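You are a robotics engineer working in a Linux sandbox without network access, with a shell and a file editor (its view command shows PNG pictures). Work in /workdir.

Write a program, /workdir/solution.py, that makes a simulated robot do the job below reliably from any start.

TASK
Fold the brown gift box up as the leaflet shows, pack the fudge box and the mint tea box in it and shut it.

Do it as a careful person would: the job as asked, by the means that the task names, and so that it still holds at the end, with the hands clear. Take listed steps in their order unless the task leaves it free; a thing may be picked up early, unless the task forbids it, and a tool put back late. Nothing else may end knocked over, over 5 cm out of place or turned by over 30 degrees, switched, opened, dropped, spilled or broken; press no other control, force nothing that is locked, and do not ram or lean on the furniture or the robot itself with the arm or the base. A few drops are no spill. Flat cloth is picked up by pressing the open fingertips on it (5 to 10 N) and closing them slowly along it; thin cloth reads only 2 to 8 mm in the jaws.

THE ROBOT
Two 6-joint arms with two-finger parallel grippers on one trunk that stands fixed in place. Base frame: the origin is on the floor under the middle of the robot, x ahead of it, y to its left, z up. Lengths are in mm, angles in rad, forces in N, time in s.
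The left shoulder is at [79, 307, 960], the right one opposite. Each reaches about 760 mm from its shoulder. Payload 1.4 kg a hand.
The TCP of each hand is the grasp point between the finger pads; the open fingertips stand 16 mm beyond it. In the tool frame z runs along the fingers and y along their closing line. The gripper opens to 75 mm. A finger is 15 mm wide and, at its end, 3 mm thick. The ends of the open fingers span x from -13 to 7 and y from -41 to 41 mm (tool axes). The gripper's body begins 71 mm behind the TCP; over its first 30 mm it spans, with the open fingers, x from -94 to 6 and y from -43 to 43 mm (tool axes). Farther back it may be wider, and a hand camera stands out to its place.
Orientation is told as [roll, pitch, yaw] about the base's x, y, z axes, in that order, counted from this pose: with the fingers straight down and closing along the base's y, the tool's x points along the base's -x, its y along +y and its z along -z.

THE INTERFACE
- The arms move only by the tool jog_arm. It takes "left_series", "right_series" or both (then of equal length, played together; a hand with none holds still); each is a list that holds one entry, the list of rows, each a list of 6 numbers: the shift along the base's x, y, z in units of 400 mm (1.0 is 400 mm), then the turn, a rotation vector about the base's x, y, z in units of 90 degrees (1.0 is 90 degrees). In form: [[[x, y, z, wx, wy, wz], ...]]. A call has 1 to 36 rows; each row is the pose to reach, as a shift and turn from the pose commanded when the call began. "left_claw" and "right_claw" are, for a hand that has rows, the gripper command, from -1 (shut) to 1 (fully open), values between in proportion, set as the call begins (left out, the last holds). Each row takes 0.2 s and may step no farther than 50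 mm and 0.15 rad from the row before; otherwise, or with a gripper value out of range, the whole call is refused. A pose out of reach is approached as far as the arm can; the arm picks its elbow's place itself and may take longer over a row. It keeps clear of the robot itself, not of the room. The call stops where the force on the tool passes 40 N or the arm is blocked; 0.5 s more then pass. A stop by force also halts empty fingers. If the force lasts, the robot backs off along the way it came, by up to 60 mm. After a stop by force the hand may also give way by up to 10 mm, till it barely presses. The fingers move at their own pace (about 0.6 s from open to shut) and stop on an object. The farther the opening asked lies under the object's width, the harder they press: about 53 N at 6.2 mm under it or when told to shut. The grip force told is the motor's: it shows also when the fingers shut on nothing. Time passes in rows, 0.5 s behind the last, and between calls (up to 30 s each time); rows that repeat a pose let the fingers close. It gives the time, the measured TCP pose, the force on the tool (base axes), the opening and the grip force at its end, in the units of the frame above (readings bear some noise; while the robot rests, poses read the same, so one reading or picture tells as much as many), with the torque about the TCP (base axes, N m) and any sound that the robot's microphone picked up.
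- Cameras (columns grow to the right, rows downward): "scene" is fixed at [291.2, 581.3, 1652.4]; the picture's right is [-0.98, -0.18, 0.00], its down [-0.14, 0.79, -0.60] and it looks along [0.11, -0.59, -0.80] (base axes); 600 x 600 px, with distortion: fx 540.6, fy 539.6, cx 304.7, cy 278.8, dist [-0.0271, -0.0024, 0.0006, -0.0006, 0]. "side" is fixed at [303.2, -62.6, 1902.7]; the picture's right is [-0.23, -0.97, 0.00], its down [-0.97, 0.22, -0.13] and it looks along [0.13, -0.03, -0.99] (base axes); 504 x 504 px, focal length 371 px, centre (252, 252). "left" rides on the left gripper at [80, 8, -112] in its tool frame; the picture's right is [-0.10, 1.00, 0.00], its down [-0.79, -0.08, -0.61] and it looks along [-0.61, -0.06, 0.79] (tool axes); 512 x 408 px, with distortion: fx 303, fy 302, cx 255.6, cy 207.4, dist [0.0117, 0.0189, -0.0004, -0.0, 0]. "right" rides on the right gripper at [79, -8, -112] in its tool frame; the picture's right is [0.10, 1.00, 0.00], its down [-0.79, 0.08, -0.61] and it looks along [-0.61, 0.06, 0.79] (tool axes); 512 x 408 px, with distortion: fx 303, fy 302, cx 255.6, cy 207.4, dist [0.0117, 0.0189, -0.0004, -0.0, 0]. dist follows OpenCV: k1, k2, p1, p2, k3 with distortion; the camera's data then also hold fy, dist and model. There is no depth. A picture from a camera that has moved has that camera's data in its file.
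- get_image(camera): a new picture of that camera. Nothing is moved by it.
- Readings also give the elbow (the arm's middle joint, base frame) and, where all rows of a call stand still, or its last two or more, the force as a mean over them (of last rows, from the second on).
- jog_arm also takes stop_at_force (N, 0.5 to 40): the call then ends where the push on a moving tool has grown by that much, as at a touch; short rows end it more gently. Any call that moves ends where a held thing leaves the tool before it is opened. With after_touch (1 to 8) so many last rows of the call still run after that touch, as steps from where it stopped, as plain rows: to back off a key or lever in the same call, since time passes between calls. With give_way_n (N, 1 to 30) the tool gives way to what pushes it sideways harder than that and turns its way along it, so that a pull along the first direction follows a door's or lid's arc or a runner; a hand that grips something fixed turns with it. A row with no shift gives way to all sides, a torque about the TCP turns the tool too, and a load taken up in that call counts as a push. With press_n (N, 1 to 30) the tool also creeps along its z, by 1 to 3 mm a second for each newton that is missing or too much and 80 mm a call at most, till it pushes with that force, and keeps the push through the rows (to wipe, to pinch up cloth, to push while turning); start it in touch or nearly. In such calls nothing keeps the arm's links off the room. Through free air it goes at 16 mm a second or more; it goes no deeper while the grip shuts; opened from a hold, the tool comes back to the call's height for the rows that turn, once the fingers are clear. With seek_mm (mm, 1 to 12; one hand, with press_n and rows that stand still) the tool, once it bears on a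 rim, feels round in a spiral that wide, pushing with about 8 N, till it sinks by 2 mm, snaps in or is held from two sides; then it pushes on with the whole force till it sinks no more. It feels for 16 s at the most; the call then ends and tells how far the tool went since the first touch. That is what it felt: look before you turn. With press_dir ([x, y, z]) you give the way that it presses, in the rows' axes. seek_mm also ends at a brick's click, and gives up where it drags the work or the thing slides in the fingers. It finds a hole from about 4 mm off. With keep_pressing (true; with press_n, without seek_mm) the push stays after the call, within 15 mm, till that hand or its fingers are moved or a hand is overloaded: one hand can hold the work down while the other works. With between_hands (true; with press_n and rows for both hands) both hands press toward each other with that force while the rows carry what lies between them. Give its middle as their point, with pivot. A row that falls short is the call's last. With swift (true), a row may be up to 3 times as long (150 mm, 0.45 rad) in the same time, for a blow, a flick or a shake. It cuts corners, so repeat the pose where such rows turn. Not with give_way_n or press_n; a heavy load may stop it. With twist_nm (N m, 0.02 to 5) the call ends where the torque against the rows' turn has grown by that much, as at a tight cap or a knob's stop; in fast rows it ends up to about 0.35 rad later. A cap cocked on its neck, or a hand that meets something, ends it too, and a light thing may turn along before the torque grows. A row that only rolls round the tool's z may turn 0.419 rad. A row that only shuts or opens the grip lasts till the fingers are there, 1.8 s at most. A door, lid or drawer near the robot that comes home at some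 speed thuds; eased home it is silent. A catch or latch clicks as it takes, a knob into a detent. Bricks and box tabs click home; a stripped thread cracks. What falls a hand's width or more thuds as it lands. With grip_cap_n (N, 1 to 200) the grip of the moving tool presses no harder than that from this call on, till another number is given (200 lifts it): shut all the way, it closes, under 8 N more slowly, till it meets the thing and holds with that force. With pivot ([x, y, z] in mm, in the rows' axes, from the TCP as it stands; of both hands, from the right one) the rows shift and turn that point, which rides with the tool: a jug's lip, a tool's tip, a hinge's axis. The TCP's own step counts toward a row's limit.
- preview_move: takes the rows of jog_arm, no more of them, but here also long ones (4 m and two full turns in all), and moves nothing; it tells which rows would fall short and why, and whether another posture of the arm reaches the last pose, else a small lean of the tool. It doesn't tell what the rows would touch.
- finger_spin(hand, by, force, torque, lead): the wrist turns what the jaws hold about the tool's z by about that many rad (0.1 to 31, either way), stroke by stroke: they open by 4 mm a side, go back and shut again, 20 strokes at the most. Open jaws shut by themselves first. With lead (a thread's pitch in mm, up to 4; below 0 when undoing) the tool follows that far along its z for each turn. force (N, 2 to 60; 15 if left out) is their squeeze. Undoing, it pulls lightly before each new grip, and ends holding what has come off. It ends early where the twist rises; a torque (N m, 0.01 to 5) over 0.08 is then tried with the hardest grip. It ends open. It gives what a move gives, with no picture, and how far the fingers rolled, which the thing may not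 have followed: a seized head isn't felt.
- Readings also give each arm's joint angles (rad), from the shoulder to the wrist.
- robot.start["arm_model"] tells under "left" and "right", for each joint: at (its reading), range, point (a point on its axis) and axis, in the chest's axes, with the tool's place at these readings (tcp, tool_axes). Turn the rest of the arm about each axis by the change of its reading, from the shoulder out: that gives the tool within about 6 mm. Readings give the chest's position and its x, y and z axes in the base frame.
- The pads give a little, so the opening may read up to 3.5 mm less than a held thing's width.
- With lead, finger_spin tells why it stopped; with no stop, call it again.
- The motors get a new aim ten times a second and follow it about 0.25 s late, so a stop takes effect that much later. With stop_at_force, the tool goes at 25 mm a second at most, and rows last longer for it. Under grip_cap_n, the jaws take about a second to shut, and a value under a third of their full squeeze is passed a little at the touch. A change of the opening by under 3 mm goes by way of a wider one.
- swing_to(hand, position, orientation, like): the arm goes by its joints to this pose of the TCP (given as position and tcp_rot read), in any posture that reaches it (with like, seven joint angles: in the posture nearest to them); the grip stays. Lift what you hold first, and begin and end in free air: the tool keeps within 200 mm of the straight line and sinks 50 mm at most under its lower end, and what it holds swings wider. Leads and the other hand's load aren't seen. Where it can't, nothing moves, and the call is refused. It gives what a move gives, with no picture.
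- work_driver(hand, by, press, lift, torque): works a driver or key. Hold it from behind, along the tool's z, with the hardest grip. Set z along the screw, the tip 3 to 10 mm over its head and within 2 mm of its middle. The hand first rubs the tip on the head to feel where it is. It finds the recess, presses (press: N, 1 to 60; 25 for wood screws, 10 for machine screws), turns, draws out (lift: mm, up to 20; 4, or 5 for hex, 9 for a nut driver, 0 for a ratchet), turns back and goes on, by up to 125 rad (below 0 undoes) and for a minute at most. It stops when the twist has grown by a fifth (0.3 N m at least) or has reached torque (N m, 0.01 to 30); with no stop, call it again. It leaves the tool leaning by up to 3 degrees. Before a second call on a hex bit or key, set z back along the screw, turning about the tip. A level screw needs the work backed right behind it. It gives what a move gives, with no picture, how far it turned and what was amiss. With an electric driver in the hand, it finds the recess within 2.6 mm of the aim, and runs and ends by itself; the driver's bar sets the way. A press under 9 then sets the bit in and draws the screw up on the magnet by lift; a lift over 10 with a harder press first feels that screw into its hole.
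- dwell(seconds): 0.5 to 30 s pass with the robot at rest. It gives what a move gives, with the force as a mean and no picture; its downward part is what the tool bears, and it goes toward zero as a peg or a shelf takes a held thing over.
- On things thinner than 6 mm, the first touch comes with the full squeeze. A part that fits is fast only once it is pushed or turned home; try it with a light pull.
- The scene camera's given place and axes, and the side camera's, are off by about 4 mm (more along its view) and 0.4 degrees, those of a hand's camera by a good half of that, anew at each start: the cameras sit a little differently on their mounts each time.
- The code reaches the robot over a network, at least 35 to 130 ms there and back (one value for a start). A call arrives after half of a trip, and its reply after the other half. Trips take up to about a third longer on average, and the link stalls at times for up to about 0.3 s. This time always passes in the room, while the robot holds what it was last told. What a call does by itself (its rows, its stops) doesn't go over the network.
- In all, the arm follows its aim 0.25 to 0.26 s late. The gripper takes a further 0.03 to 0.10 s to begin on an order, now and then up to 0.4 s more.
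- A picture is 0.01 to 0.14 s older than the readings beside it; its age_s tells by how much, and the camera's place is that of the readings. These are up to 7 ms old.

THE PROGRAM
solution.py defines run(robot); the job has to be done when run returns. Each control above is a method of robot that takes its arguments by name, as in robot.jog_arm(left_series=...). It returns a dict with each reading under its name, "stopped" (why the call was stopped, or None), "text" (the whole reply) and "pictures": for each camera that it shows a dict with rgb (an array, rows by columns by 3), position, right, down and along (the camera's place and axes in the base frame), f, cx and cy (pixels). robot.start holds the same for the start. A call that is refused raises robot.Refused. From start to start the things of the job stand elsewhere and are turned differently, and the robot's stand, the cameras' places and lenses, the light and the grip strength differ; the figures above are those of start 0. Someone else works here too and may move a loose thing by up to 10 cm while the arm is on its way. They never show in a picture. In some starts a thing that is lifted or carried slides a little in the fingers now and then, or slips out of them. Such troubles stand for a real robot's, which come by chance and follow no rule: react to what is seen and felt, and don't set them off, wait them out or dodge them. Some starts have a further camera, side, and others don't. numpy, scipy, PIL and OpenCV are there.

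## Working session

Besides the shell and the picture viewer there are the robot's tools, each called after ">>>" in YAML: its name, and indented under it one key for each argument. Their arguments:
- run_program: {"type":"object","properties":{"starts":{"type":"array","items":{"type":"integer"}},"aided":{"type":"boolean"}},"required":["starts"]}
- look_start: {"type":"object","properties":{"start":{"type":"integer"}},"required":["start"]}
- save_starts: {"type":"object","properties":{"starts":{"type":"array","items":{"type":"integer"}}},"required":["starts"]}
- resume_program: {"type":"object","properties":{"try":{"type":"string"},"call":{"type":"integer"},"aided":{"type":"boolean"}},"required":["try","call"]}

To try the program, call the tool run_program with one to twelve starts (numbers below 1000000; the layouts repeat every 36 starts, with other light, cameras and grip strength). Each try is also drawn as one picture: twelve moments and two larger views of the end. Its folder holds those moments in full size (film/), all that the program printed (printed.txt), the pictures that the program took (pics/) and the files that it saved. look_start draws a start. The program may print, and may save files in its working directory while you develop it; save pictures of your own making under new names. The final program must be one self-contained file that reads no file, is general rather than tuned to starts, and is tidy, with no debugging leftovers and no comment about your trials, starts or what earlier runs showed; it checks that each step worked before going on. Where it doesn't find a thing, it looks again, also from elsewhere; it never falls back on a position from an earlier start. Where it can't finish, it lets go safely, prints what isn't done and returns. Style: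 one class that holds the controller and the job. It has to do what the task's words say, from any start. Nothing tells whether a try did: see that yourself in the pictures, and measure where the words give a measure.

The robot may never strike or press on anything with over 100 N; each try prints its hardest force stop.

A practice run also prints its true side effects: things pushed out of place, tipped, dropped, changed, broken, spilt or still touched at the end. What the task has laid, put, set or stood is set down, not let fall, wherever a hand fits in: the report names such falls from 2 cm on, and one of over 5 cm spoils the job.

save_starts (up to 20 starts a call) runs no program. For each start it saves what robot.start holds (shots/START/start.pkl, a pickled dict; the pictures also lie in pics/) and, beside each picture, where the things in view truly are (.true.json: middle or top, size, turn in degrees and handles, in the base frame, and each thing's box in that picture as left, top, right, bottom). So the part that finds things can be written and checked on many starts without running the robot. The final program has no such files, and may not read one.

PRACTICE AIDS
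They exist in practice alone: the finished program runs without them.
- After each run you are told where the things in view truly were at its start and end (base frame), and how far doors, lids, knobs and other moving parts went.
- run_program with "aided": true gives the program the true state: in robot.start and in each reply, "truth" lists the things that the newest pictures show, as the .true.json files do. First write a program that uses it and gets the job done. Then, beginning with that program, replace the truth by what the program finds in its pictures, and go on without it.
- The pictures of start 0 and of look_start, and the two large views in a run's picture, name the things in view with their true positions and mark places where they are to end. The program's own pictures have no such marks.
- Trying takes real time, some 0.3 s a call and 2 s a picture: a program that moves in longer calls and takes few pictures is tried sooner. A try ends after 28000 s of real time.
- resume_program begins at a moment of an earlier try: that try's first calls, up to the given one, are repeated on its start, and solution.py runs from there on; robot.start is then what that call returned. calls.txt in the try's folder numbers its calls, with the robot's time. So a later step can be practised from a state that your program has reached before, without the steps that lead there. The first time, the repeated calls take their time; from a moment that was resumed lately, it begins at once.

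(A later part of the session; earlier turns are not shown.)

```bash
cd /workdir && cat src/h_job.py tools/devtail.py
```

```text
    # ------------------------------------------------------------------ the steps of the job

    def survey(self, *hinges):
        """Parks both hands and finds the box again, wherever it has got to. Gives the pictures."""
        self.park()
        self.renew_command()
        box, angles = self.box, dict(self.angles)
        for place, wide in ((None, False), (None, True), (SURVEY[0], True), (SURVEY[1], True)):
            if place:
                self.hover(place)
            self.box, self.angles, views = box, dict(angles), self.look_at_table()
            if self.measure(*hinges, views=views, wide=wide) > 0.25:
                return views
        self.box, self.angles = box, angles
        raise RuntimeError('the gift box is not to be seen')

    def confirm(self, undone):
        """Checks that these hinges are folded, and no longer at the angles named."""
        views = self.survey()
        failed = {name: angle for name, angle in undone.items() if self.shows(views, name, angle) < -0.2}
        if failed:
            self.angles.update(failed)
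            raise RuntimeError(f'not folded: {", ".join(failed)}')

    def plan_slide(self):
        """The poses by which the blank gets past the leaflet to where both hands reach its front and back walls."""
        def clash(box):
            return (self.footprint(self.panels(box), 0) & leaflet).sum()

        def cost(way):
            return sum(np.linalg.norm(b - a) + sum(map(clash, np.linspace(a, b, 7)[1:]))
                       for a, b in zip([self.box] + way, way))

        leaflet = self.footprint(self.leaflet_faces()[:1], 15)
        goal = min(FIRST_PLACES, key=clash)
        ways = [[goal]]
        if abs(goal[2] - self.box[2]) > 50:
            ways += [[vec(x, y, self.box[2]), vec(x, y, goal[2]), goal] for x in (290, 320) for y in range(20, 201, 45)]
        way = min(ways, key=cost)
        return [pose for a, b in zip([self.box] + way, way) for pose in np.linspace(a, b, int(abs(b[2] - a[2]) / 45) + 2)[1:]]

    def free_spot(self, hand, name, area):
        """The place nearest to a small box that is outside this area, on the table and easy to reach."""
        def cost(spot):
            outline = self.footprint([self.item_corners(name, spot)[[0, 2, 6, 4]]], 12)
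            room = min(15, *(self.room(hand, self.grasp_pose(hand, spot, 30, back)) for back in (0, 70)))
            return 5 * (outline & area).sum() - 20 * room + np.linalg.norm(spot[:2] - self.items[name][:2]) / 5

        area = area | ~self.footprint([self.rectangle(*self.table)], 0)
        return min((vec(x, SIDE[hand] * y, 0) for x in (380, 420, 460, 500) for y in range(305, 506, 20)), key=cost)

    def make_room(self, way, views):
        """Lays the small boxes aside if the blank or the hands will pass where they lie."""
        poses = [pose for a, b in zip([self.box] + way, way) for pose in np.linspace(a, b, 5)]
        area = self.footprint([self.rectangle(*low) for low in LOW_WAYS]
                              + [panel for pose in poses for panel in self.panels(pose)], 12)
        for hand, name in zip(HANDS, ITEMS):
            for _ in range(3):
                self.find_item(name, views)
                if not (self.footprint([self.item_corners(name, self.items[name])[[0, 2, 6, 4]]], 0) & area).any():
                    break
                spot = self.free_spot(hand, name, area)
                if np.linalg.norm(spot[:2] - self.items[name][:2]) < 15:
                    break
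                self.store(hand, name, spot)
                views = self.survey()

    def lay_blank(self):
        for _ in range(4):
            views = self.survey()
            way = self.plan_slide()
            self.make_room(way, views)
            if (np.abs(self.box - way[-1]) < (12, 20, 5)).all():
                return
            self.drag(way[0])
            for pose in way[1:]:
                self.survey()
                self.drag(pose)
        raise RuntimeError('the blank did not get to its place')

    def stand_front_wall(self):
        self.lay_blank()
        if self.angles['front wall'] < 15:
            self.move({'left': self.at('left', (-95, -65, 80), tool(18, 0, -90))})
            self.pinch_up('left', (-64, -65), (-128.7, -65), tool(18, 0, -90))
            self.angles['front wall'] = 20
        if self.angles['back wall'] < 10:
            self.pinch_up('left', (64, 121), (125, 121), tool(0, 0, -90))
            self.angles['back wall'] = 15
        self.fold_front_wall()
        self.confirm({'front wall': 10})

    def stand_back_wall(self):
        self.survey('back wall')
        if self.angles['back wall'] < 8:
            self.pinch_up('left', (64, 121), (125, 121), tool(0, 0, -90))
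            self.angles['back wall'] = 15
        self.fold_back_wall()
        self.confirm({'back wall': 30})

    def start_side(self, hand):
        """Bends an inner wall up a little, so that a finger gets under it later."""
        self.survey()
        self.move({hand: self.at(hand, (0, 205, 90), tool(0, 25, 0))})
        self.pinch_up(hand, (0, 175), (0, 238), tool(0, 25, 0), 48)
        self.angles[hand + ' inner wall'] = 20

    def fold_ears(self, hand):
        self.survey()
        self.hold_front_wall(OTHER[hand], SIDES_PLACE)
        for wall in ('back', 'front'):
            if self.angles[f'{hand} {wall} ear'] < 45:
                self.fold_ear(hand, wall)
        self.angles['back wall'] = 70
        self.let_go(OTHER[hand])
        self.confirm({f'{hand} {wall} ear': 0 for wall in ('back', 'front')})

    def stand_side(self, hand):
        self.survey()
        self.hold_front_wall(OTHER[hand], SIDES_PLACE)
        self.raise_side(hand)
        self.let_go(OTHER[hand])
        self.confirm({hand + ' outer wall': 10})

    def lock_side(self, hand):
        """Rolls a side wall over its ears and clicks it home. For the first side the back wall is held upright."""
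        other = OTHER[hand]
        first = self.angles[other + ' inner wall'] < 90
        self.survey()
        if first:
            self.hold_back_ear(other)
        else:
            self.hold_front_wall(other, SIDES_PLACE + (5, 0, 0))
        self.roll_side(hand)
        if not first:
            self.let_go(other)
            self.park(other)
        self.press_home(hand)
        if first:
            self.let_go(other, 30)

    def pack_item(self, hand, name):
        for _ in range(4):
            self.find_item(name, self.survey())
            grasp = self.choose_grasp(hand, self.items[name], (30,))
            if grasp:
                break
            self.store(hand, name, self.free_spot(hand, name, self.footprint(self.panels(), 120)))
        else:
            raise RuntimeError(f'the {name} cannot be gripped')
        self.pack(hand, name, *grasp)
        corners = self.look_inside(hand, name)
        if corners is None or corners[:, 0].min() < -58:
            raise RuntimeError(f'the {name} does not lie in its place')

    def turn_wing(self, hand):
        self.survey()
        if np.abs(self.box - LID_PLACE).max() > 12:
            self.hold_front_wall(OTHER[hand], LID_PLACE)
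            self.let_go(OTHER[hand])
            self.survey()
        self.hold_lid(OTHER[hand])
        self.fold_wing(hand)
        self.park(hand)
        self.let_go(OTHER[hand])
        self.confirm({hand + ' lid wing': 0})

    def turn_flap(self):
        self.survey()
        self.hold_lid('left')
        self.bend_flap('left')
        self.confirm({'tuck flap': 0})

    def shut_lid(self):
        self.survey()
        self.tuck_in('left')
        self.park()
        self.wait(5)
        self.confirm({'lid': 55})

    # ------------------------------------------------------------------ the job

    def steps(self):
        return [
            ('find the gift box', self.calibrate),
            ('lay the blank in reach', self.lay_blank),
            ('fold up the front wall', self.stand_front_wall),
            ('fold up the back wall', self.stand_back_wall),
            *((f'lift the {hand} side', self.start_side, hand) for hand in HANDS),
            *((f'fold in the {hand} ears', self.fold_ears, hand) for hand in HANDS),
            ('fold up the right side', self.stand_side, 'right'),
            ('lock the right side', self.lock_side, 'right'),
            ('fold up the left side', self.stand_side, 'left'),
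            ('lock the left side', self.lock_side, 'left'),
            *((f'pack the {name}', self.pack_item, hand, name) for hand, name in zip(HANDS, ITEMS)),
            *((f'fold in the {hand} lid wing', self.turn_wing, hand) for hand in HANDS),
            ('bend the tuck flap', self.turn_flap),
            ('shut the lid', self.shut_lid),
        ]

    def withdraw(self):
        """Lets go with both hands and parks them, whatever they were doing."""
        for hand in sorted(HANDS, key=lambda hand: -self.arms[hand].push[2]):
            self.arms[hand].bears = np.zeros(3)
            if self.place_of(hand)[1] < 290 or self.place_of(hand)[2] < 150:
                with suppress(RuntimeError):
                    self.let_go(hand, min(self.gap(hand) + 35, OPEN))
                with suppress(RuntimeError):
                    self.park(hand)
        with suppress(RuntimeError):
            self.hover(PARK, self.box[1])
        self.renew_command()

    def attempt(self, what, step, *arguments):
        """Tries a step up to three times. Gives whether it worked."""
        for _ in range(3):
            try:
                step(*arguments)
                return True
            except (RuntimeError, self.robot.Refused) as trouble:
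                print(f'Trouble in the step "{what}": {trouble}.')
                self.withdraw()
        return False

    def run(self):
        steps = self.steps()
        while steps and self.attempt(*steps[0]):
            steps.pop(0)
        print('Not done: ' + ', '.join(step[0] for step in steps) + '.' if steps else 'The gift box is packed and shut.')

# ======== development harness
import pickle, base64, traceback, zlib
np.set_printoptions(suppress=True, precision=1, linewidth=200)
import builtins
DEVLOG = []
def print(*a): DEVLOG.append(' '.join(map(str, a)))
class Tap:
    def __init__(s, robot, n=0):
        s.r = robot; s.Refused = robot.Refused; s.start = robot.start; s.n = n; s.log = []; s.truth = {}; s.note(robot.start); s.job = None
    def note(s, rep):
        for t in rep.get('truth') or []: s.truth[t['name'].replace('brown gift box ', '')] = t
    def __getattr__(s, name):
        def call(**kw):
            rep = getattr(s.r, name)(**kw); s.n += 1; s.note(rep)
            slim = dict(rep); slim['pictures'] = {k: {a: b for a, b in p.items() if a != 'rgb'} for k, p in (rep.get('pictures') or {}).items()}
            s.log.append((s.n, name, kw, slim, s.job.state() if name == 'get_image' else None))
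            if name != 'get_image':
                extra = [l for l in rep['text'].split('\n') if l.strip() and not any(k in l for k in ('time_s', '_position', 'tcp_rot', 'ft_force', '_moment', 'finger_gap', 'gripper_force', 'joint angles', '_elbow', 'joints allow', 'chest ', 'stops so far', 'mean', 'head pan'))]
                if extra: print(f'   #{s.n} NOTE', str(extra)[:300])
            return rep
        return call
def short(n): return ''.join(w[0].upper() if w in HANDS else w[:2] for w in n.split())
class Dev(GiftBoxPacker):
    marks = {}; unsure = False; clicks = 0; fine = 0; only = ''
    def state(s): return pickle.dumps({k: v for k, v in s.__dict__.items() if k not in ('robot', 'reading', 'views')} | {'reading': {k: v for k, v in s.reading.items() if k not in ('pictures', 'truth', 'arm_model')}})
    def mark(s, name):
        s.marks[name] = (s.robot.n, s.state(), dict(s.robot.truth)); print(f'== {name} call {s.robot.n} t={s.reading["time_s"]:.0f}', s.true())
    def true(s):
        T = s.robot.truth; b = T.get('brown gift box')
        return ' '.join(f"{short(n)}={t['now']:.{s.fine}f}" for n, t in sorted(T.items()) if 'now' in t and abs(t['now']) > 1.5 and re.search(s.only, n)) + (f" box{[int(x) for x in b['centre']]}{b['yaw'] + 90:.0f}/{b['tilt']}" if b else '')
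    def say(s, tag='', hands=HANDS):
        out = []
        for h in hands:
            tip, R, _ = s.true_pose(h); t2, R2, _ = s.true_pose(h, s.arms[h].aim); m = turn('z', -s.box[2]) * vec(1, SIDE[h], 1)[:, None]
            out.append(f"{h[0].upper()}{s.place_of(h).round().astype(int)} e{(m @ (tip - t2)).round().astype(int)} a{np.degrees(np.linalg.norm(logm(R @ R2.T))):.0f} F{(m @ s.reading[h + '_ft_force']).round().astype(int)} g{s.gap(h):.1f}")
        print(f'#{s.robot.n}', tag, ' '.join(out), '|', s.true())
    def trace(s, tag): s.say(tag, [h for h in HANDS if s.arms[h].push[2] > -10 and s.place_of(h)[1] < 290] or HANDS)
    def measure(s, *hinges, **kw):
        b = s.box.copy(); sup = GiftBoxPacker.measure(s, *hinges, **kw)
        print(f'#{s.robot.n} EST {sup:.2f} {s.box} d{s.box - b}', ' '.join(f'{short(n)}={s.angles[n]:.0f}' for n in hinges), '|', s.true()); return sup
    est = measure
    def shows(s, views, name, instead):
        v = GiftBoxPacker.shows(s, views, name, instead); t = s.robot.truth.get(name, {}).get('now')
        print(f'#{s.robot.n} SHOWS {name} {v:.2f} true {t}')
        if t is not None and (v < -0.2) != (abs(t - instead) < abs(t - s.angles[name])): SUMMARY.append(f'(shows {short(name)} {v:.2f} true {t:.0f})')
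        return v if t is None or not TRUTH_CHECKS else 1.0 if abs(t - instead) > abs(t - s.angles[name]) else -1.0
    def items_true(s): return ' '.join(f"{n[0]}{[int(x) for x in t['centre']]}{t['yaw']:.0f}/{t['tilt']}" for n in ITEMS for t in [s.robot.truth.get(n)] if t)
    def attempt(s, what, step, *a):
        def logged(*a):
            try: step(*a)
            except Exception as e:
                where = '<'.join([f.name for f in traceback.extract_tb(e.__traceback__) if f.name not in ('logged', 'move', 'play')][::-1][:3])
                SUMMARY.append(f'[{s.index} #{s.robot.n} {where}: {str(e)[:90]}]'); s.say('FAIL ' + where); s.fails += 1
                if s.fails >= MAX_FAILS: raise SystemError('enough')
                raise
        s.index = [st[0] for st in s.steps()].index(what); s.mark(str(s.index)); print('   ', what, s.items_true())
        return GiftBoxPacker.attempt(s, what, logged, *a)
    fails = 0
    def run_from(s, first, last=99):
        for st in s.steps()[first:last]:
            if not s.attempt(*st): return SUMMARY.append('GAVE UP')
        s.mark('end'); SUMMARY.append('DONE')
    def snap(s, *names):
        for n in names: s.robot.get_image(camera=n) if n in HANDS or n in s.fixed else None
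SUMMARY = []; VERBOSE = False; TRUTH_CHECKS = True; MAX_FAILS = 5
def run(robot):
    if RESUME:
        n, st, T = pickle.loads(zlib.decompress(base64.b64decode(RESUME)))
        g = Dev.__new__(Dev); g.__dict__.update(pickle.loads(st)); g.robot = Tap(robot, n); g.robot.truth = T | g.robot.truth
    else:
        g = Dev(Tap(robot))
    g.robot.job = g
    for a in g.arms.values(): a.__dict__.setdefault('rise', 0.0); a.__dict__.setdefault('bears', np.zeros(3))
    try: experiment(g)
    except Exception as e: print(traceback.format_exc()[-700:]); g.say('died'); SUMMARY.append('DIED ' + repr(e)[:80])
    finally:
        open('dev.txt', 'w').write('\n'.join(DEVLOG)); builtins.print('\n'.join(DEVLOG) if VERBOSE else ' '.join(SUMMARY))
        pickle.dump(dict(log=g.robot.log, marks=g.marks, end=g.state()), open('log.pkl', 'wb'))
```

```bash
cd /workdir && cat src/c_eye.py
```

```text
    # ------------------------------------------------------------------ the cameras

    def look(self, name):
        """A new picture with its camera's true place, and what its colours say about each pixel."""
        picture = self.robot.get_image(camera=name)['pictures'][name]
        axes = Rotation.from_matrix(np.c_[picture['right'], picture['down'], picture['along']]).as_matrix()
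        view = SimpleNamespace(
            name=name, position=np.array(picture['position']), axes=axes, centre=vec(picture['cx'], picture['cy']),
            focal=vec(picture['f'], picture.get('fy', picture['f'])), lens=picture.get('dist', np.zeros(5)))
        if name in HANDS:
            view.joints = self.joints(name)
            tip, axes = self.chain(name, self.motors(name))[:2]
            view.tip, view.tool, _ = self.true_pose(name)
            view.position = view.tip + view.tool @ (axes.T @ (view.position - tip) + self.arms[name].camera_shift)
            view.axes = view.tool @ axes.T @ view.axes
        else:
            view.tip = view.position
            view = self.shifted(view, self.fixed[name])
        red, green, blue = np.log(cv2.GaussianBlur(picture['rgb'].astype(np.float32), (0, 0), 0.7) + 4).transpose(2, 0, 1)
        warm, light, tint = red - blue, (red + green + blue) / 3, green - red
        view.clear = self.clear_of_arms(view, light.shape)
        if name not in self.tones:
            seen = view.clear & self.draw(view, [self.rectangle(300, 750, -450, 450)], light.shape)
            seen &= light > np.percentile(light[seen], 35) if seen.any() else False
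            grey = seen & (warm < np.percentile(warm[seen], 15) + 0.15) if seen.any() else view.clear
            self.tones[name] = [np.median(layer[grey]) for layer in (warm, light, tint)]
        warm, view.light, view.tint = (layer - tone for layer, tone in zip((warm, light, tint), self.tones[name]))
        colour = np.clip(view.light + 2.4, 0, 1)
        view.items = dict(zip(ITEMS, ((-2 * view.tint - np.clip(warm, 0, 1.1)) * colour > 0.16, view.tint * colour > 0.11)))
        view.warm = warm + 0.55 * np.clip(view.light, -0.9, 0)
        lit = view.clear & (view.light > -1.15)
        view.card = np.clip((view.warm - 0.22) / 0.14, -1, 1) * lit
        return view

    @staticmethod
    def shifted(view, change):
        """The view after its hand, or a fixed camera, has shifted and turned a little."""
        view, spin = copy(view), expm(change[3:])
        view.position = view.tip + change[:3] + spin @ (view.position - view.tip)
        view.axes = spin @ view.axes
        return view

    @staticmethod
    def project(view, points):
        """Pixels of points, and their depths."""
        seen = (points - view.position) @ view.axes
        depth = seen[..., 2]
        flat = seen[..., :2] / np.maximum(depth, 5)[..., None]
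        square = np.minimum((flat ** 2).sum(-1, keepdims=True), 1.5)
        flat = flat * (1 + square * (view.lens[0] + square * view.lens[1]))
        return flat * view.focal + view.centre, depth

    @staticmethod
    def rectangle(x0, x1, y0, y1):
        return np.array([(x0, y0, TABLE), (x1, y0, TABLE), (x1, y1, TABLE), (x0, y1, TABLE)], float)

    def draw(self, view, polygons, shape=None):
        """The pixels that these polygons cover."""
        mask = np.zeros(view.card.shape if shape is None else shape, np.uint8)
        for polygon in polygons:
            if np.linalg.norm(polygon[2] - polygon[0]) > 400:
                polygon = np.linspace(polygon, np.roll(polygon, -1, 0), 20, False, axis=1).reshape(-1, 3)
            pixels, depth = self.project(view, polygon)
            if (depth > 10).sum() > 2:
                cv2.fillPoly(mask, [np.round(pixels[depth > 10] * 8).astype(np.int32)], 1, shift=3)
        return mask > 0

    def cover(self, view, solid, mask=None):
        """Marks the pixels that a convex solid covers."""
        mask = np.zeros(view.card.shape, np.uint8) if mask is None else mask
        pixels, depth = self.project(view, solid)
        if (depth > 10).sum() > 2:
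            cv2.fillConvexPoly(mask, cv2.convexHull(np.round(pixels[depth > 10] * 8).astype(np.int32)), 1, shift=3)
        return mask > 0

    def clear_of_arms(self, view, shape):
        """The pixels that the robot's trunk, arms and fingers leave free."""
        mask = np.zeros(shape, np.uint8)
        self.cover(view, np.array([(x, y, z) for x in (-120, 25, 152) for y in range(-450, 451, 60) for z in TRUNK]), mask)
        for hand in HANDS:
            tip, axes, _ = self.true_pose(hand)
            _, _, axis, point = self.chain(hand, self.joints(hand))
            solids = [np.r_[FINGER * (1, 0, 1), FINGER][[0, 1, 2, k, 6, 7, 8, 9, k + 7, 13]] * (1, s, 1)
                      + (0, s * self.gap(hand) / 2, 0) for s in (1, -1) for k in (2, 3, 4, 5)]
            solids.append(np.array([(x, y, z) for x in (-94, 6) for y in (-46, 46) for z in (-85, -115)]))
            for solid in solids:
                self.cover(view, tip + solid @ axes.T, mask)
            if hand == view.name:
                continue
            wrist, camera = tip + axes @ vec(-44, 0, -125), tip + axes @ vec(80, 0, -128)
            elbow = point[2] + 55 * unit(np.cross(point[3] - point[2], axis[2]) * np.sign(axis[2] @ np.cross(
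                point[2] - point[1], point[3] - point[2])))
            for start, end, radius in ((point[0], point[1], 60), (point[1], point[2], 48), (point[2], elbow, 52),
                                       (elbow, point[3], 42), (point[3], wrist, 42), (wrist, camera, 12),
                                       (camera, camera, 26), (point[4], point[4] + 40 * SIDE[hand] * axis[4], 42)):
                for pixel, depth in zip(*self.project(view, np.linspace(start, end, 10))):
                    if depth > radius:
                        cv2.circle(mask, tuple(map(int, pixel)), int(view.focal[0] * radius / depth), 1, -1)
        return cv2.dilate(mask, np.ones((11, 11) if view.name in HANDS else (5, 5))) == 0

    def from_above(self, view, layer, height=0.0):
        """A picture's layer as a map of the plane at this height over the table."""
        pixels, depth = self.project(view, np.dstack([MAP_X, MAP_Y, np.full_like(MAP_X, TABLE + height)]))
        pixels = np.where(depth[..., None] > 20, pixels, -9).astype(np.float32)
        return cv2.remap(layer.astype(np.float32), pixels[..., 0], pixels[..., 1], cv2.INTER_LINEAR)

    @staticmethod
    def search(evidence, outlines, margin, yaws):
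        """The x, y and yaw at which a shape, with a margin of something else round it, fits a map best."""
        half = int(max(np.abs(outline).max() for outline in outlines) * 1.1 / CELL) + margin + 2
        best = -np.inf, None
        for yaw in yaws:
            inside = np.zeros((2 * half + 1,) * 2, np.uint8)
            for outline in outlines:
                cells = (outline[:, :2] @ turn('z', yaw)[:2, :2].T)[:, ::-1] / CELL + half
                cv2.fillPoly(inside, [np.round(cells * 8).astype(np.int32)], 1, shift=3)
            around = cv2.dilate(inside, np.ones((2 * margin + 1,) * 2)) - inside
            kernel = (inside / inside.sum() - around / max(around.sum(), 1)).astype(np.float32) / 2
            score = cv2.filter2D(evidence.astype(np.float32), -1, kernel, borderType=cv2.BORDER_CONSTANT)
            cell = np.unravel_index(score.argmax(), score.shape)
            if score[cell] > best[0]:
                best = score[cell], vec(MAP_X[cell], MAP_Y[cell], yaw)
        return best

    @staticmethod
    def climb(score, x, steps, rounds=4):
        """Pattern search for the best score, with steps that halve."""
        best = score(x)
        for steps in (np.diag(steps) / 2 ** k for k in range(rounds)):
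            for _ in range(12):
                before = best
                for step in np.r_[steps, -steps]:
                    value = score(x + step)
                    if value > best:
                        best, x = value, x + step
                if best == before:
                    break
        return x

    def find_edges(self, view, polygons, reach):
        """Points along the polygons' outline, and how far off the edge of card lies from each."""
        corners = np.vstack(polygons)
        offsets = np.cumsum([0] + [len(polygon) for polygon in polygons])
        following = np.concatenate([np.roll(np.arange(a, b), -1) for a, b in zip(offsets, offsets[1:])])
        counts = (np.linalg.norm(corners[following] - corners, axis=1) // 6).astype(int)
        first = np.repeat(np.arange(len(corners)), counts)
        share = np.concatenate([(np.arange(n) + 0.5) / n for n in counts if n])[:, None]
        blend = np.zeros((len(first), len(corners)))
        np.put_along_axis(blend, np.c_[first, following[first]], np.c_[1 - share, share], 1)
        pixels, depth = self.project(view, blend @ corners)
        along = self.project(view, blend @ corners + 0.01 * (corners[following] - corners)[first])[0] - pixels
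        normal = along[:, ::-1] * (1, -1) / (np.linalg.norm(along, axis=1, keepdims=True) + 1e-9)

        def sample(layer, distances, outside=0.0):
            spots = pixels[:, None] + normal[:, None] * np.asarray(distances)[:, None]
            return map_coordinates(layer.astype(np.float32), [spots[..., 1], spots[..., 0]], order=1, cval=outside)

        covered = self.draw(view, polygons)
        normal *= np.sign(sample(covered, [-2.5]) - sample(covered, [2.5]))
        keep = (depth > 40) & (sample(covered, [2.5, 5]).max(1) < 0.1) & (sample(view.clear, [-4, 0, 4]).min(1) > 0.9)
        blend, pixels, normal = blend[keep], pixels[keep], normal[keep]
        distances = np.arange(-reach - 3, reach + 3.1, 0.5)
        card, warm, light, clear = (sample(layer, distances) for layer in (view.card, view.warm, view.light, view.clear))
        inner, outer = slice(4, -8), slice(8, -4)
        score = (np.minimum(warm[:, inner], 0.5) - np.maximum(warm[:, outer], 0)) * 3
        score += np.clip(light[:, inner] - light[:, outer], 0, 0.6) * 1.5
        score *= (card[:, :-12] > 0.2) & (card[:, 12:] < 0.1) & (clear[:, :-12] > 0.9) & (clear[:, 12:] > 0.9)
        distances = distances[6:-6]
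        peak = score.max(1, keepdims=True, initial=0)
        weight = np.clip(score - 0.6 * peak, 0, None) * (np.abs(distances - distances[score.argmax(1)][:, None]) < 2)
        offset = (weight * distances).sum(1) / (weight.sum(1) + 1e-9)
        return blend, normal, (pixels * normal).sum(1) + offset, peak[:, 0] > 0.35

    def match(self, scene, x, spread, reaches, slack=None):
        """Fits x so that each outline in scene(x), a list of (view, polygons), lies on the edges seen.

        Gives x, what the pictures tell about it (inverse covariance) and the share of the outline found.
        """
        count = len(x)
        slack = [1e-3] * len(scene(x)) if slack is None else slack
        prior = np.diag(np.r_[spread, np.repeat(slack, 2)] ** -2.0)
        start, change = x, np.zeros(len(prior))
        for reach in reaches:
            edges = [self.find_edges(view, polygons, reach) for view, polygons in scene(x)]
            found = np.concatenate([edge[3] for edge in edges])

            def misses(x):
                return np.concatenate([(self.project(view, blend @ np.vstack(polygons))[0] * normal).sum(1) - target
                                       for (view, polygons), (blend, normal, target, _) in zip(scene(x), edges)])

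            miss = misses(x)
            slope = np.zeros((len(miss), len(prior)))
            slope[:, :count] = np.array([(misses(x + step) - miss) / step.sum() for step in np.diag(spread) / 100]).T
            rows = np.cumsum([0] + [len(edge[3]) for edge in edges])
            for i, edge in enumerate(edges):
                slope[rows[i]:rows[i + 1], count + 2 * i:count + 2 * i + 2] = edge[1]
            miss = miss - slope[:, :count] @ change[:count]
            for i in range(6):
                weight = 0.3 * found / (1 + ((miss + slope @ change) / max(reach / (2 + i), 0.7)) ** 2)
                told = slope.T @ (slope * weight[:, None])
                change = -np.linalg.solve(told + prior, slope.T @ (weight * miss))
            x = start + change[:count]
        hits = found & (np.abs(miss + slope @ change) < 1.5)
        return x, told[:count, :count], hits.sum() / (len(hits) + 15)

    # ------------------------------------------------------------------ the things on the table

    def panels(self, box=None, angles=None, level=1.5):
        """The outlines of the box's panels in the base frame; level is the depth within the card."""
        x, y, yaw = self.box if box is None else box
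        angles = {**self.angles, **(angles or {})}
        frames, outlines = {None: (turn('z', yaw), vec(x, y, TABLE + 1.5))}, []
        for name, (parent, point, axis, outline) in PANELS.items():
            rotation, shift = frames[parent]
            fold, point = expm(vec(*axis, 0) * np.radians(angles[name])), vec(*point, 0)
            frames[name] = rotation, shift = rotation @ fold, shift + rotation @ (point - fold @ point)
            outlines.append(np.c_[outline, np.full(len(outline), level - 1.5)] @ rotation.T + shift)
        return outlines

    def find_blank(self, views):
        """Finds the flat blank and gives how sure that is."""
        weights = [0.4 if view.name in HANDS else 1.0 for view in views]
        maps = [weight * self.from_above(view, view.card * (view.warm < 0.66)) for weight, view in zip(weights, views)]
        evidence = sum(maps) / np.maximum(sum(np.abs(layer) for layer in maps), 0.4)
        flat = [np.array(panel[3], float) for panel in PANELS.values()]
        score, box = self.search(evidence, flat, 4, np.arange(-180, 180, 5))
        self.box, _, _ = self.match(lambda box: [(view, self.panels(box, level=3)) for view in views], box,
                                    vec(20, 20, 5), (8, 5, 3, 3), [30 if view.name in HANDS else 3 for view in views])
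        return score

    def align_fixed(self, views):
        """Sets each fixed camera so that it sees the flat blank where it is taken to be."""
        flat = self.panels(level=3)
        for view in views:
            change, _, support = self.match(lambda x: [(self.shifted(view, x), flat)], np.zeros(6),
                                            vec(5, 5, 5, 0.008, 0.008, 0.008), (8, 5, 3, 3))
            if support > 0.3:
                self.fixed[view.name] = self.fixed[view.name] + change

    def learn_errors(self, view, sightings):
        """Learns from a hand's picture of the flat blank how its readings are off. Gives whether it fitted."""
        arm, flat = self.arms[view.name], self.panels(level=3)
        _, _, jacobian, effect = self.error_model(view.name, view.joints)
        play = jacobian @ jacobian.T * np.radians(0.2) ** 2 + np.diag(vec(0.5, 0.5, 0.5, 0.002, 0.002, 0.002) ** 2)
        doubt = effect @ arm.doubt @ effect.T + play
        spread, change = np.sqrt(np.diag(doubt)), np.zeros(6)
        if spread[3:].max() > 0.015:
            def overlap(x):
                inside = self.draw(self.shifted(view, x), flat)
                return 2 * view.card[inside].sum() - view.card[cv2.dilate(np.uint8(inside), np.ones((21, 21))) > 0].sum()

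            change = self.climb(overlap, change, spread, 3)
        change, told, support = self.match(lambda x: [(self.shifted(view, x), flat)], change, 2 * spread, (14, 8, 5, 3, 3))
        if support < 0.6:
            return False
        sightings.append((effect, effect @ arm.errors + change, np.linalg.solve(np.eye(6) + told @ play, told)))
        trust = np.ones(len(sightings))
        for _ in range(8):
            arm.doubt = np.linalg.inv(np.diag(HIDDEN ** -2.0) + sum(
                share * effect.T @ weight @ effect for share, (effect, _, weight) in zip(trust, sightings)))
            arm.errors = arm.doubt @ sum(
                share * effect.T @ weight @ seen for share, (effect, seen, weight) in zip(trust, sightings))
            trust = [1 / (1 + (seen - effect @ arm.errors) @ weight @ (seen - effect @ arm.errors) / 15)
                     for effect, seen, weight in sightings]
        return trust[-1] > 0.3

    def learn_fingertips(self, hand, views):
        """Finds where the camera sits against the open fingertips, from their corners in its pictures."""
        view, arm = views[-1], self.arms[hand]
        light = np.percentile([other.light for other in views], 70, axis=0).astype(np.float32)
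        corners = np.array([(APEX[0], s * (self.gap(hand) / 2 + APEX[1]), 0) for s in (1, -1)]) @ view.tool.T + view.tip
        seen = []
        for x, y in self.project(view, corners)[0].astype(int):
            window = cv2.resize(np.exp(light[y - 22:y + 22, x - 22:x + 22]), None, fx=4, fy=4, interpolation=cv2.INTER_CUBIC)
            dark = window < (np.median(window[:30]) + np.percentile(window[-30:], 10)) / 2
            labels = cv2.connectedComponents(np.uint8(dark))[1]
            rows, columns = np.nonzero(labels == np.bincount(labels[-1], labels[-1] > 0).argmax())
            top = rows < rows.min() + 8
            seen.append(vec(columns[top].mean(), rows[top].mean()) / 4 + (x - 22.375, y - 22.375))

        def miss(shift):
            return (self.project(view, corners - view.tool @ shift)[0] - seen).ravel()

        slope = np.array([miss(step) - miss(np.zeros(3)) for step in np.eye(3)]).T
        shift = -np.linalg.solve(slope.T @ slope + 0.1 * np.eye(3), slope.T @ miss(np.zeros(3)))
        if np.abs(shift).max() < 7 and np.abs(miss(shift)).max() < 2.5:
            arm.camera_shift = arm.camera_shift + shift
            arm.errors[15:18] -= shift

    def map_room(self, views):
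        """Finds the table's edges, and the left front corner and the turn of the leaflet that stands on it."""
        seen = [self.from_above(view, view.clear) > 0.99 for view in views]
        grey = sum(self.from_above(view, (view.card < -0.3) * 2.0 - 1) * mask for view, mask in zip(views, seen))
        grey = np.clip(grey / np.maximum(sum(seen), 1), -0.6, 0.6) - 0.05
        grey[self.footprint(self.panels(), 10)] = 0.5

        def best_run(profile):
            total = np.r_[0, np.cumsum(profile)]
            return np.unravel_index(np.triu(total[None] - total[:, None]).argmax(), (len(total),) * 2)

        front, back = best_run(grey[:, np.abs(MAP_Y[0]) < 350].sum(1))
        right, left = best_run(grey[front:front + int(350 / CELL)].sum(0))
        self.table = MAP_X[front, 0], MAP_X[back - 1, 0], MAP_Y[0, right], MAP_Y[0, left - 1]

        rises, counts = np.zeros_like(MAP_X), np.zeros_like(MAP_X)
        for view in views:
            paper = self.from_above(view, view.light + 0.5 * view.warm)
            usable = self.from_above(view, view.clear & (view.card < 0.7)) > 0.99
            usable = usable[:-3] & usable[3:]
            rises[1:-2] += (np.clip(paper[3:] - paper[:-3], 0, 0.35) - 0.12) * usable
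            counts[1:-2] += usable
        rises = np.where(MAP_X > self.table[0] + 250, rises / (counts + 0.5), -0.1)
        rises[self.footprint(self.panels(), 0)] = -0.1
        strip = np.array([(-4, LEAFLET[0] / 2), (4, LEAFLET[0] / 2), (4, -LEAFLET[0] / 2), (-4, -LEAFLET[0] / 2)])
        _, (x, y, yaw) = self.search(rises, [strip], 0, np.arange(-35, 35, 1.5))
        self.leaflet = vec(x - sin(yaw) * LEAFLET[0] / 2, y + cos(yaw) * LEAFLET[0] / 2, yaw)

    @staticmethod
    def footprint(polygons, margin):
        """The map's cells under these polygons or within the margin of them."""
        mask = np.zeros(MAP_X.shape, np.uint8)
        for polygon in polygons:
            cells = (polygon[:, 1::-1] - (MAP_Y[0, 0], MAP_X[0, 0])) / CELL
            cv2.fillPoly(mask, [np.round(cells * 8).astype(np.int32)], 1, shift=3)
        return cv2.distanceTransform(1 - mask, cv2.DIST_L2, 3) * CELL <= margin

    def leaflet_faces(self):
        """The leaflet's foot and its leaning board."""
        width, depth, height = LEAFLET
        foot = np.array([(0, 0, 0), (depth, 0, 0), (depth, -width, 0), (0, -width, 0)])
        board = np.array([(0, 0, 0), (0.53 * height, 0, height), (0.53 * height, -width, height), (0, -width, 0)])
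        return [face @ turn('z', self.leaflet[2]).T + (*self.leaflet[:2], TABLE) for face in (foot, board)]

    def look_at_table(self, names=None):
        """Pictures in which only what has the bare table behind it counts."""
        views = [self.look(name) for name in names or (*HANDS, *self.fixed)]
        for view in views:
            size = np.ones((13, 13) if view.name in HANDS else (5, 5))
            bare = self.draw(view, [self.rectangle(*self.table)]) & ~self.draw(view, self.leaflet_faces())
            view.clear &= cv2.erode(np.uint8(bare), size) > 0
            view.card = view.card * view.clear * (view.tint > -0.45)
        return views

    def measure(self, *hinges, by=None, views=None, wide=False):
        """Measures where the box stands, as one hand sees it if that is named, and the angles of these hinges.

        Gives the share of the box's outline that was found.
        """
        views = views or self.look_at_table()

        def outlines(x):
            return self.panels(x[:3], dict(zip(hinges, x[3:])))

        def overlap(x):
            polygons = outlines(x)
            return sum(view.card[self.draw(view, polygons)].sum() / (3 if view.name in HANDS else 1) for view in views)

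        x = np.r_[self.box, [self.angles[name] for name in hinges]]
        if wide:
            seeds = [x + np.r_[dx, dy, yaw, np.zeros(len(hinges))] for yaw in (-30, -15, 0, 15, 30)
                     for dx in range(-120, 121, 30) for dy in range(-120, 121, 30)]
            x = max(seeds, key=overlap)
        x = self.climb(overlap, x, np.r_[16, 16, 4, [16] * len(hinges)], 3)
        x, _, support = self.match(lambda x: [(view, polygons) for polygons in [outlines(x)] for view in views], x,
                                   np.r_[5, 5, 2, [6] * len(hinges)], (5, 3, 3),
                                   [0.5 if view.name == by else 3.0 if view.name in HANDS else 0.7 for view in views])
        self.box = x[:3]
        self.angles.update(zip(hinges, x[3:]))
        return support

    def shows(self, views, name, instead):
        """How far the pictures speak for a hinge's supposed angle (1) or for another one instead (-1)."""
        supposed, other = self.panels(), self.panels(angles={name: instead})
        votes = np.concatenate([((self.draw(view, supposed) * 1.0 - self.draw(view, other)) * view.card).ravel()
                                / (3 if view.name in HANDS else 1) for view in views])
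        return votes.sum() / (np.abs(votes).sum() + 30)

    @staticmethod
    def item_corners(name, place, height=0.0):
        return (CORNERS * ITEMS[name]) @ turn('z', place[2]).T + (*place[:2], TABLE + height)

    def spot_item(self, name, views):
        """Where on the table a small box lies in these pictures, or None."""
        maps = [cv2.morphologyEx(self.from_above(view, view.items[name] & view.clear, 15), cv2.MORPH_CLOSE, np.ones((5, 5)))
                for view in views]
        seen = sum(self.from_above(view, view.clear, 15) for view in views)
        evidence = (2 * np.clip(1.5 * sum(maps) / np.maximum(seen, 0.7), 0, 1) - 1) * np.minimum(seen, 1)
        evidence[~self.footprint([self.rectangle(*self.table)], 20)] = -1
        outline = (CORNERS * ITEMS[name])[[0, 2, 6, 4]]
        score, place = self.search(evidence, [outline], 3, np.arange(-90, 90, 6))
        return place if score > 0.4 else None

    def fit_item(self, name, view, corners, x, steps):
        """Fits x so that the solid corners(x) covers a small box in a picture. Also gives how well it does."""
        pixels = cv2.morphologyEx(np.uint8(view.items[name] & view.clear), cv2.MORPH_OPEN, np.ones((3, 3)))
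        labels = cv2.connectedComponents(cv2.dilate(pixels, np.ones((15, 15))))[1] * pixels
        votes = np.bincount(labels[self.cover(view, corners(x))], minlength=2)[1:]
        if votes.max() < 100:
            return x, 0.0
        blob = cv2.findNonZero(np.uint8(np.isin(labels, 1 + np.flatnonzero(votes > 0.1 * votes.max()))))
        shape = cv2.fillConvexPoly(np.zeros_like(pixels), cv2.convexHull(blob), 1) > 0
        known = view.clear & (shape | (view.light < 0.35))
        evidence = (2.0 * shape - 1) * known
        x = self.climb(lambda x: evidence[self.cover(view, corners(x))].sum(), x, steps, 5)
        model = self.cover(view, corners(x))
        return x, (model & shape & known).sum() / ((model | shape) & known).sum()
```

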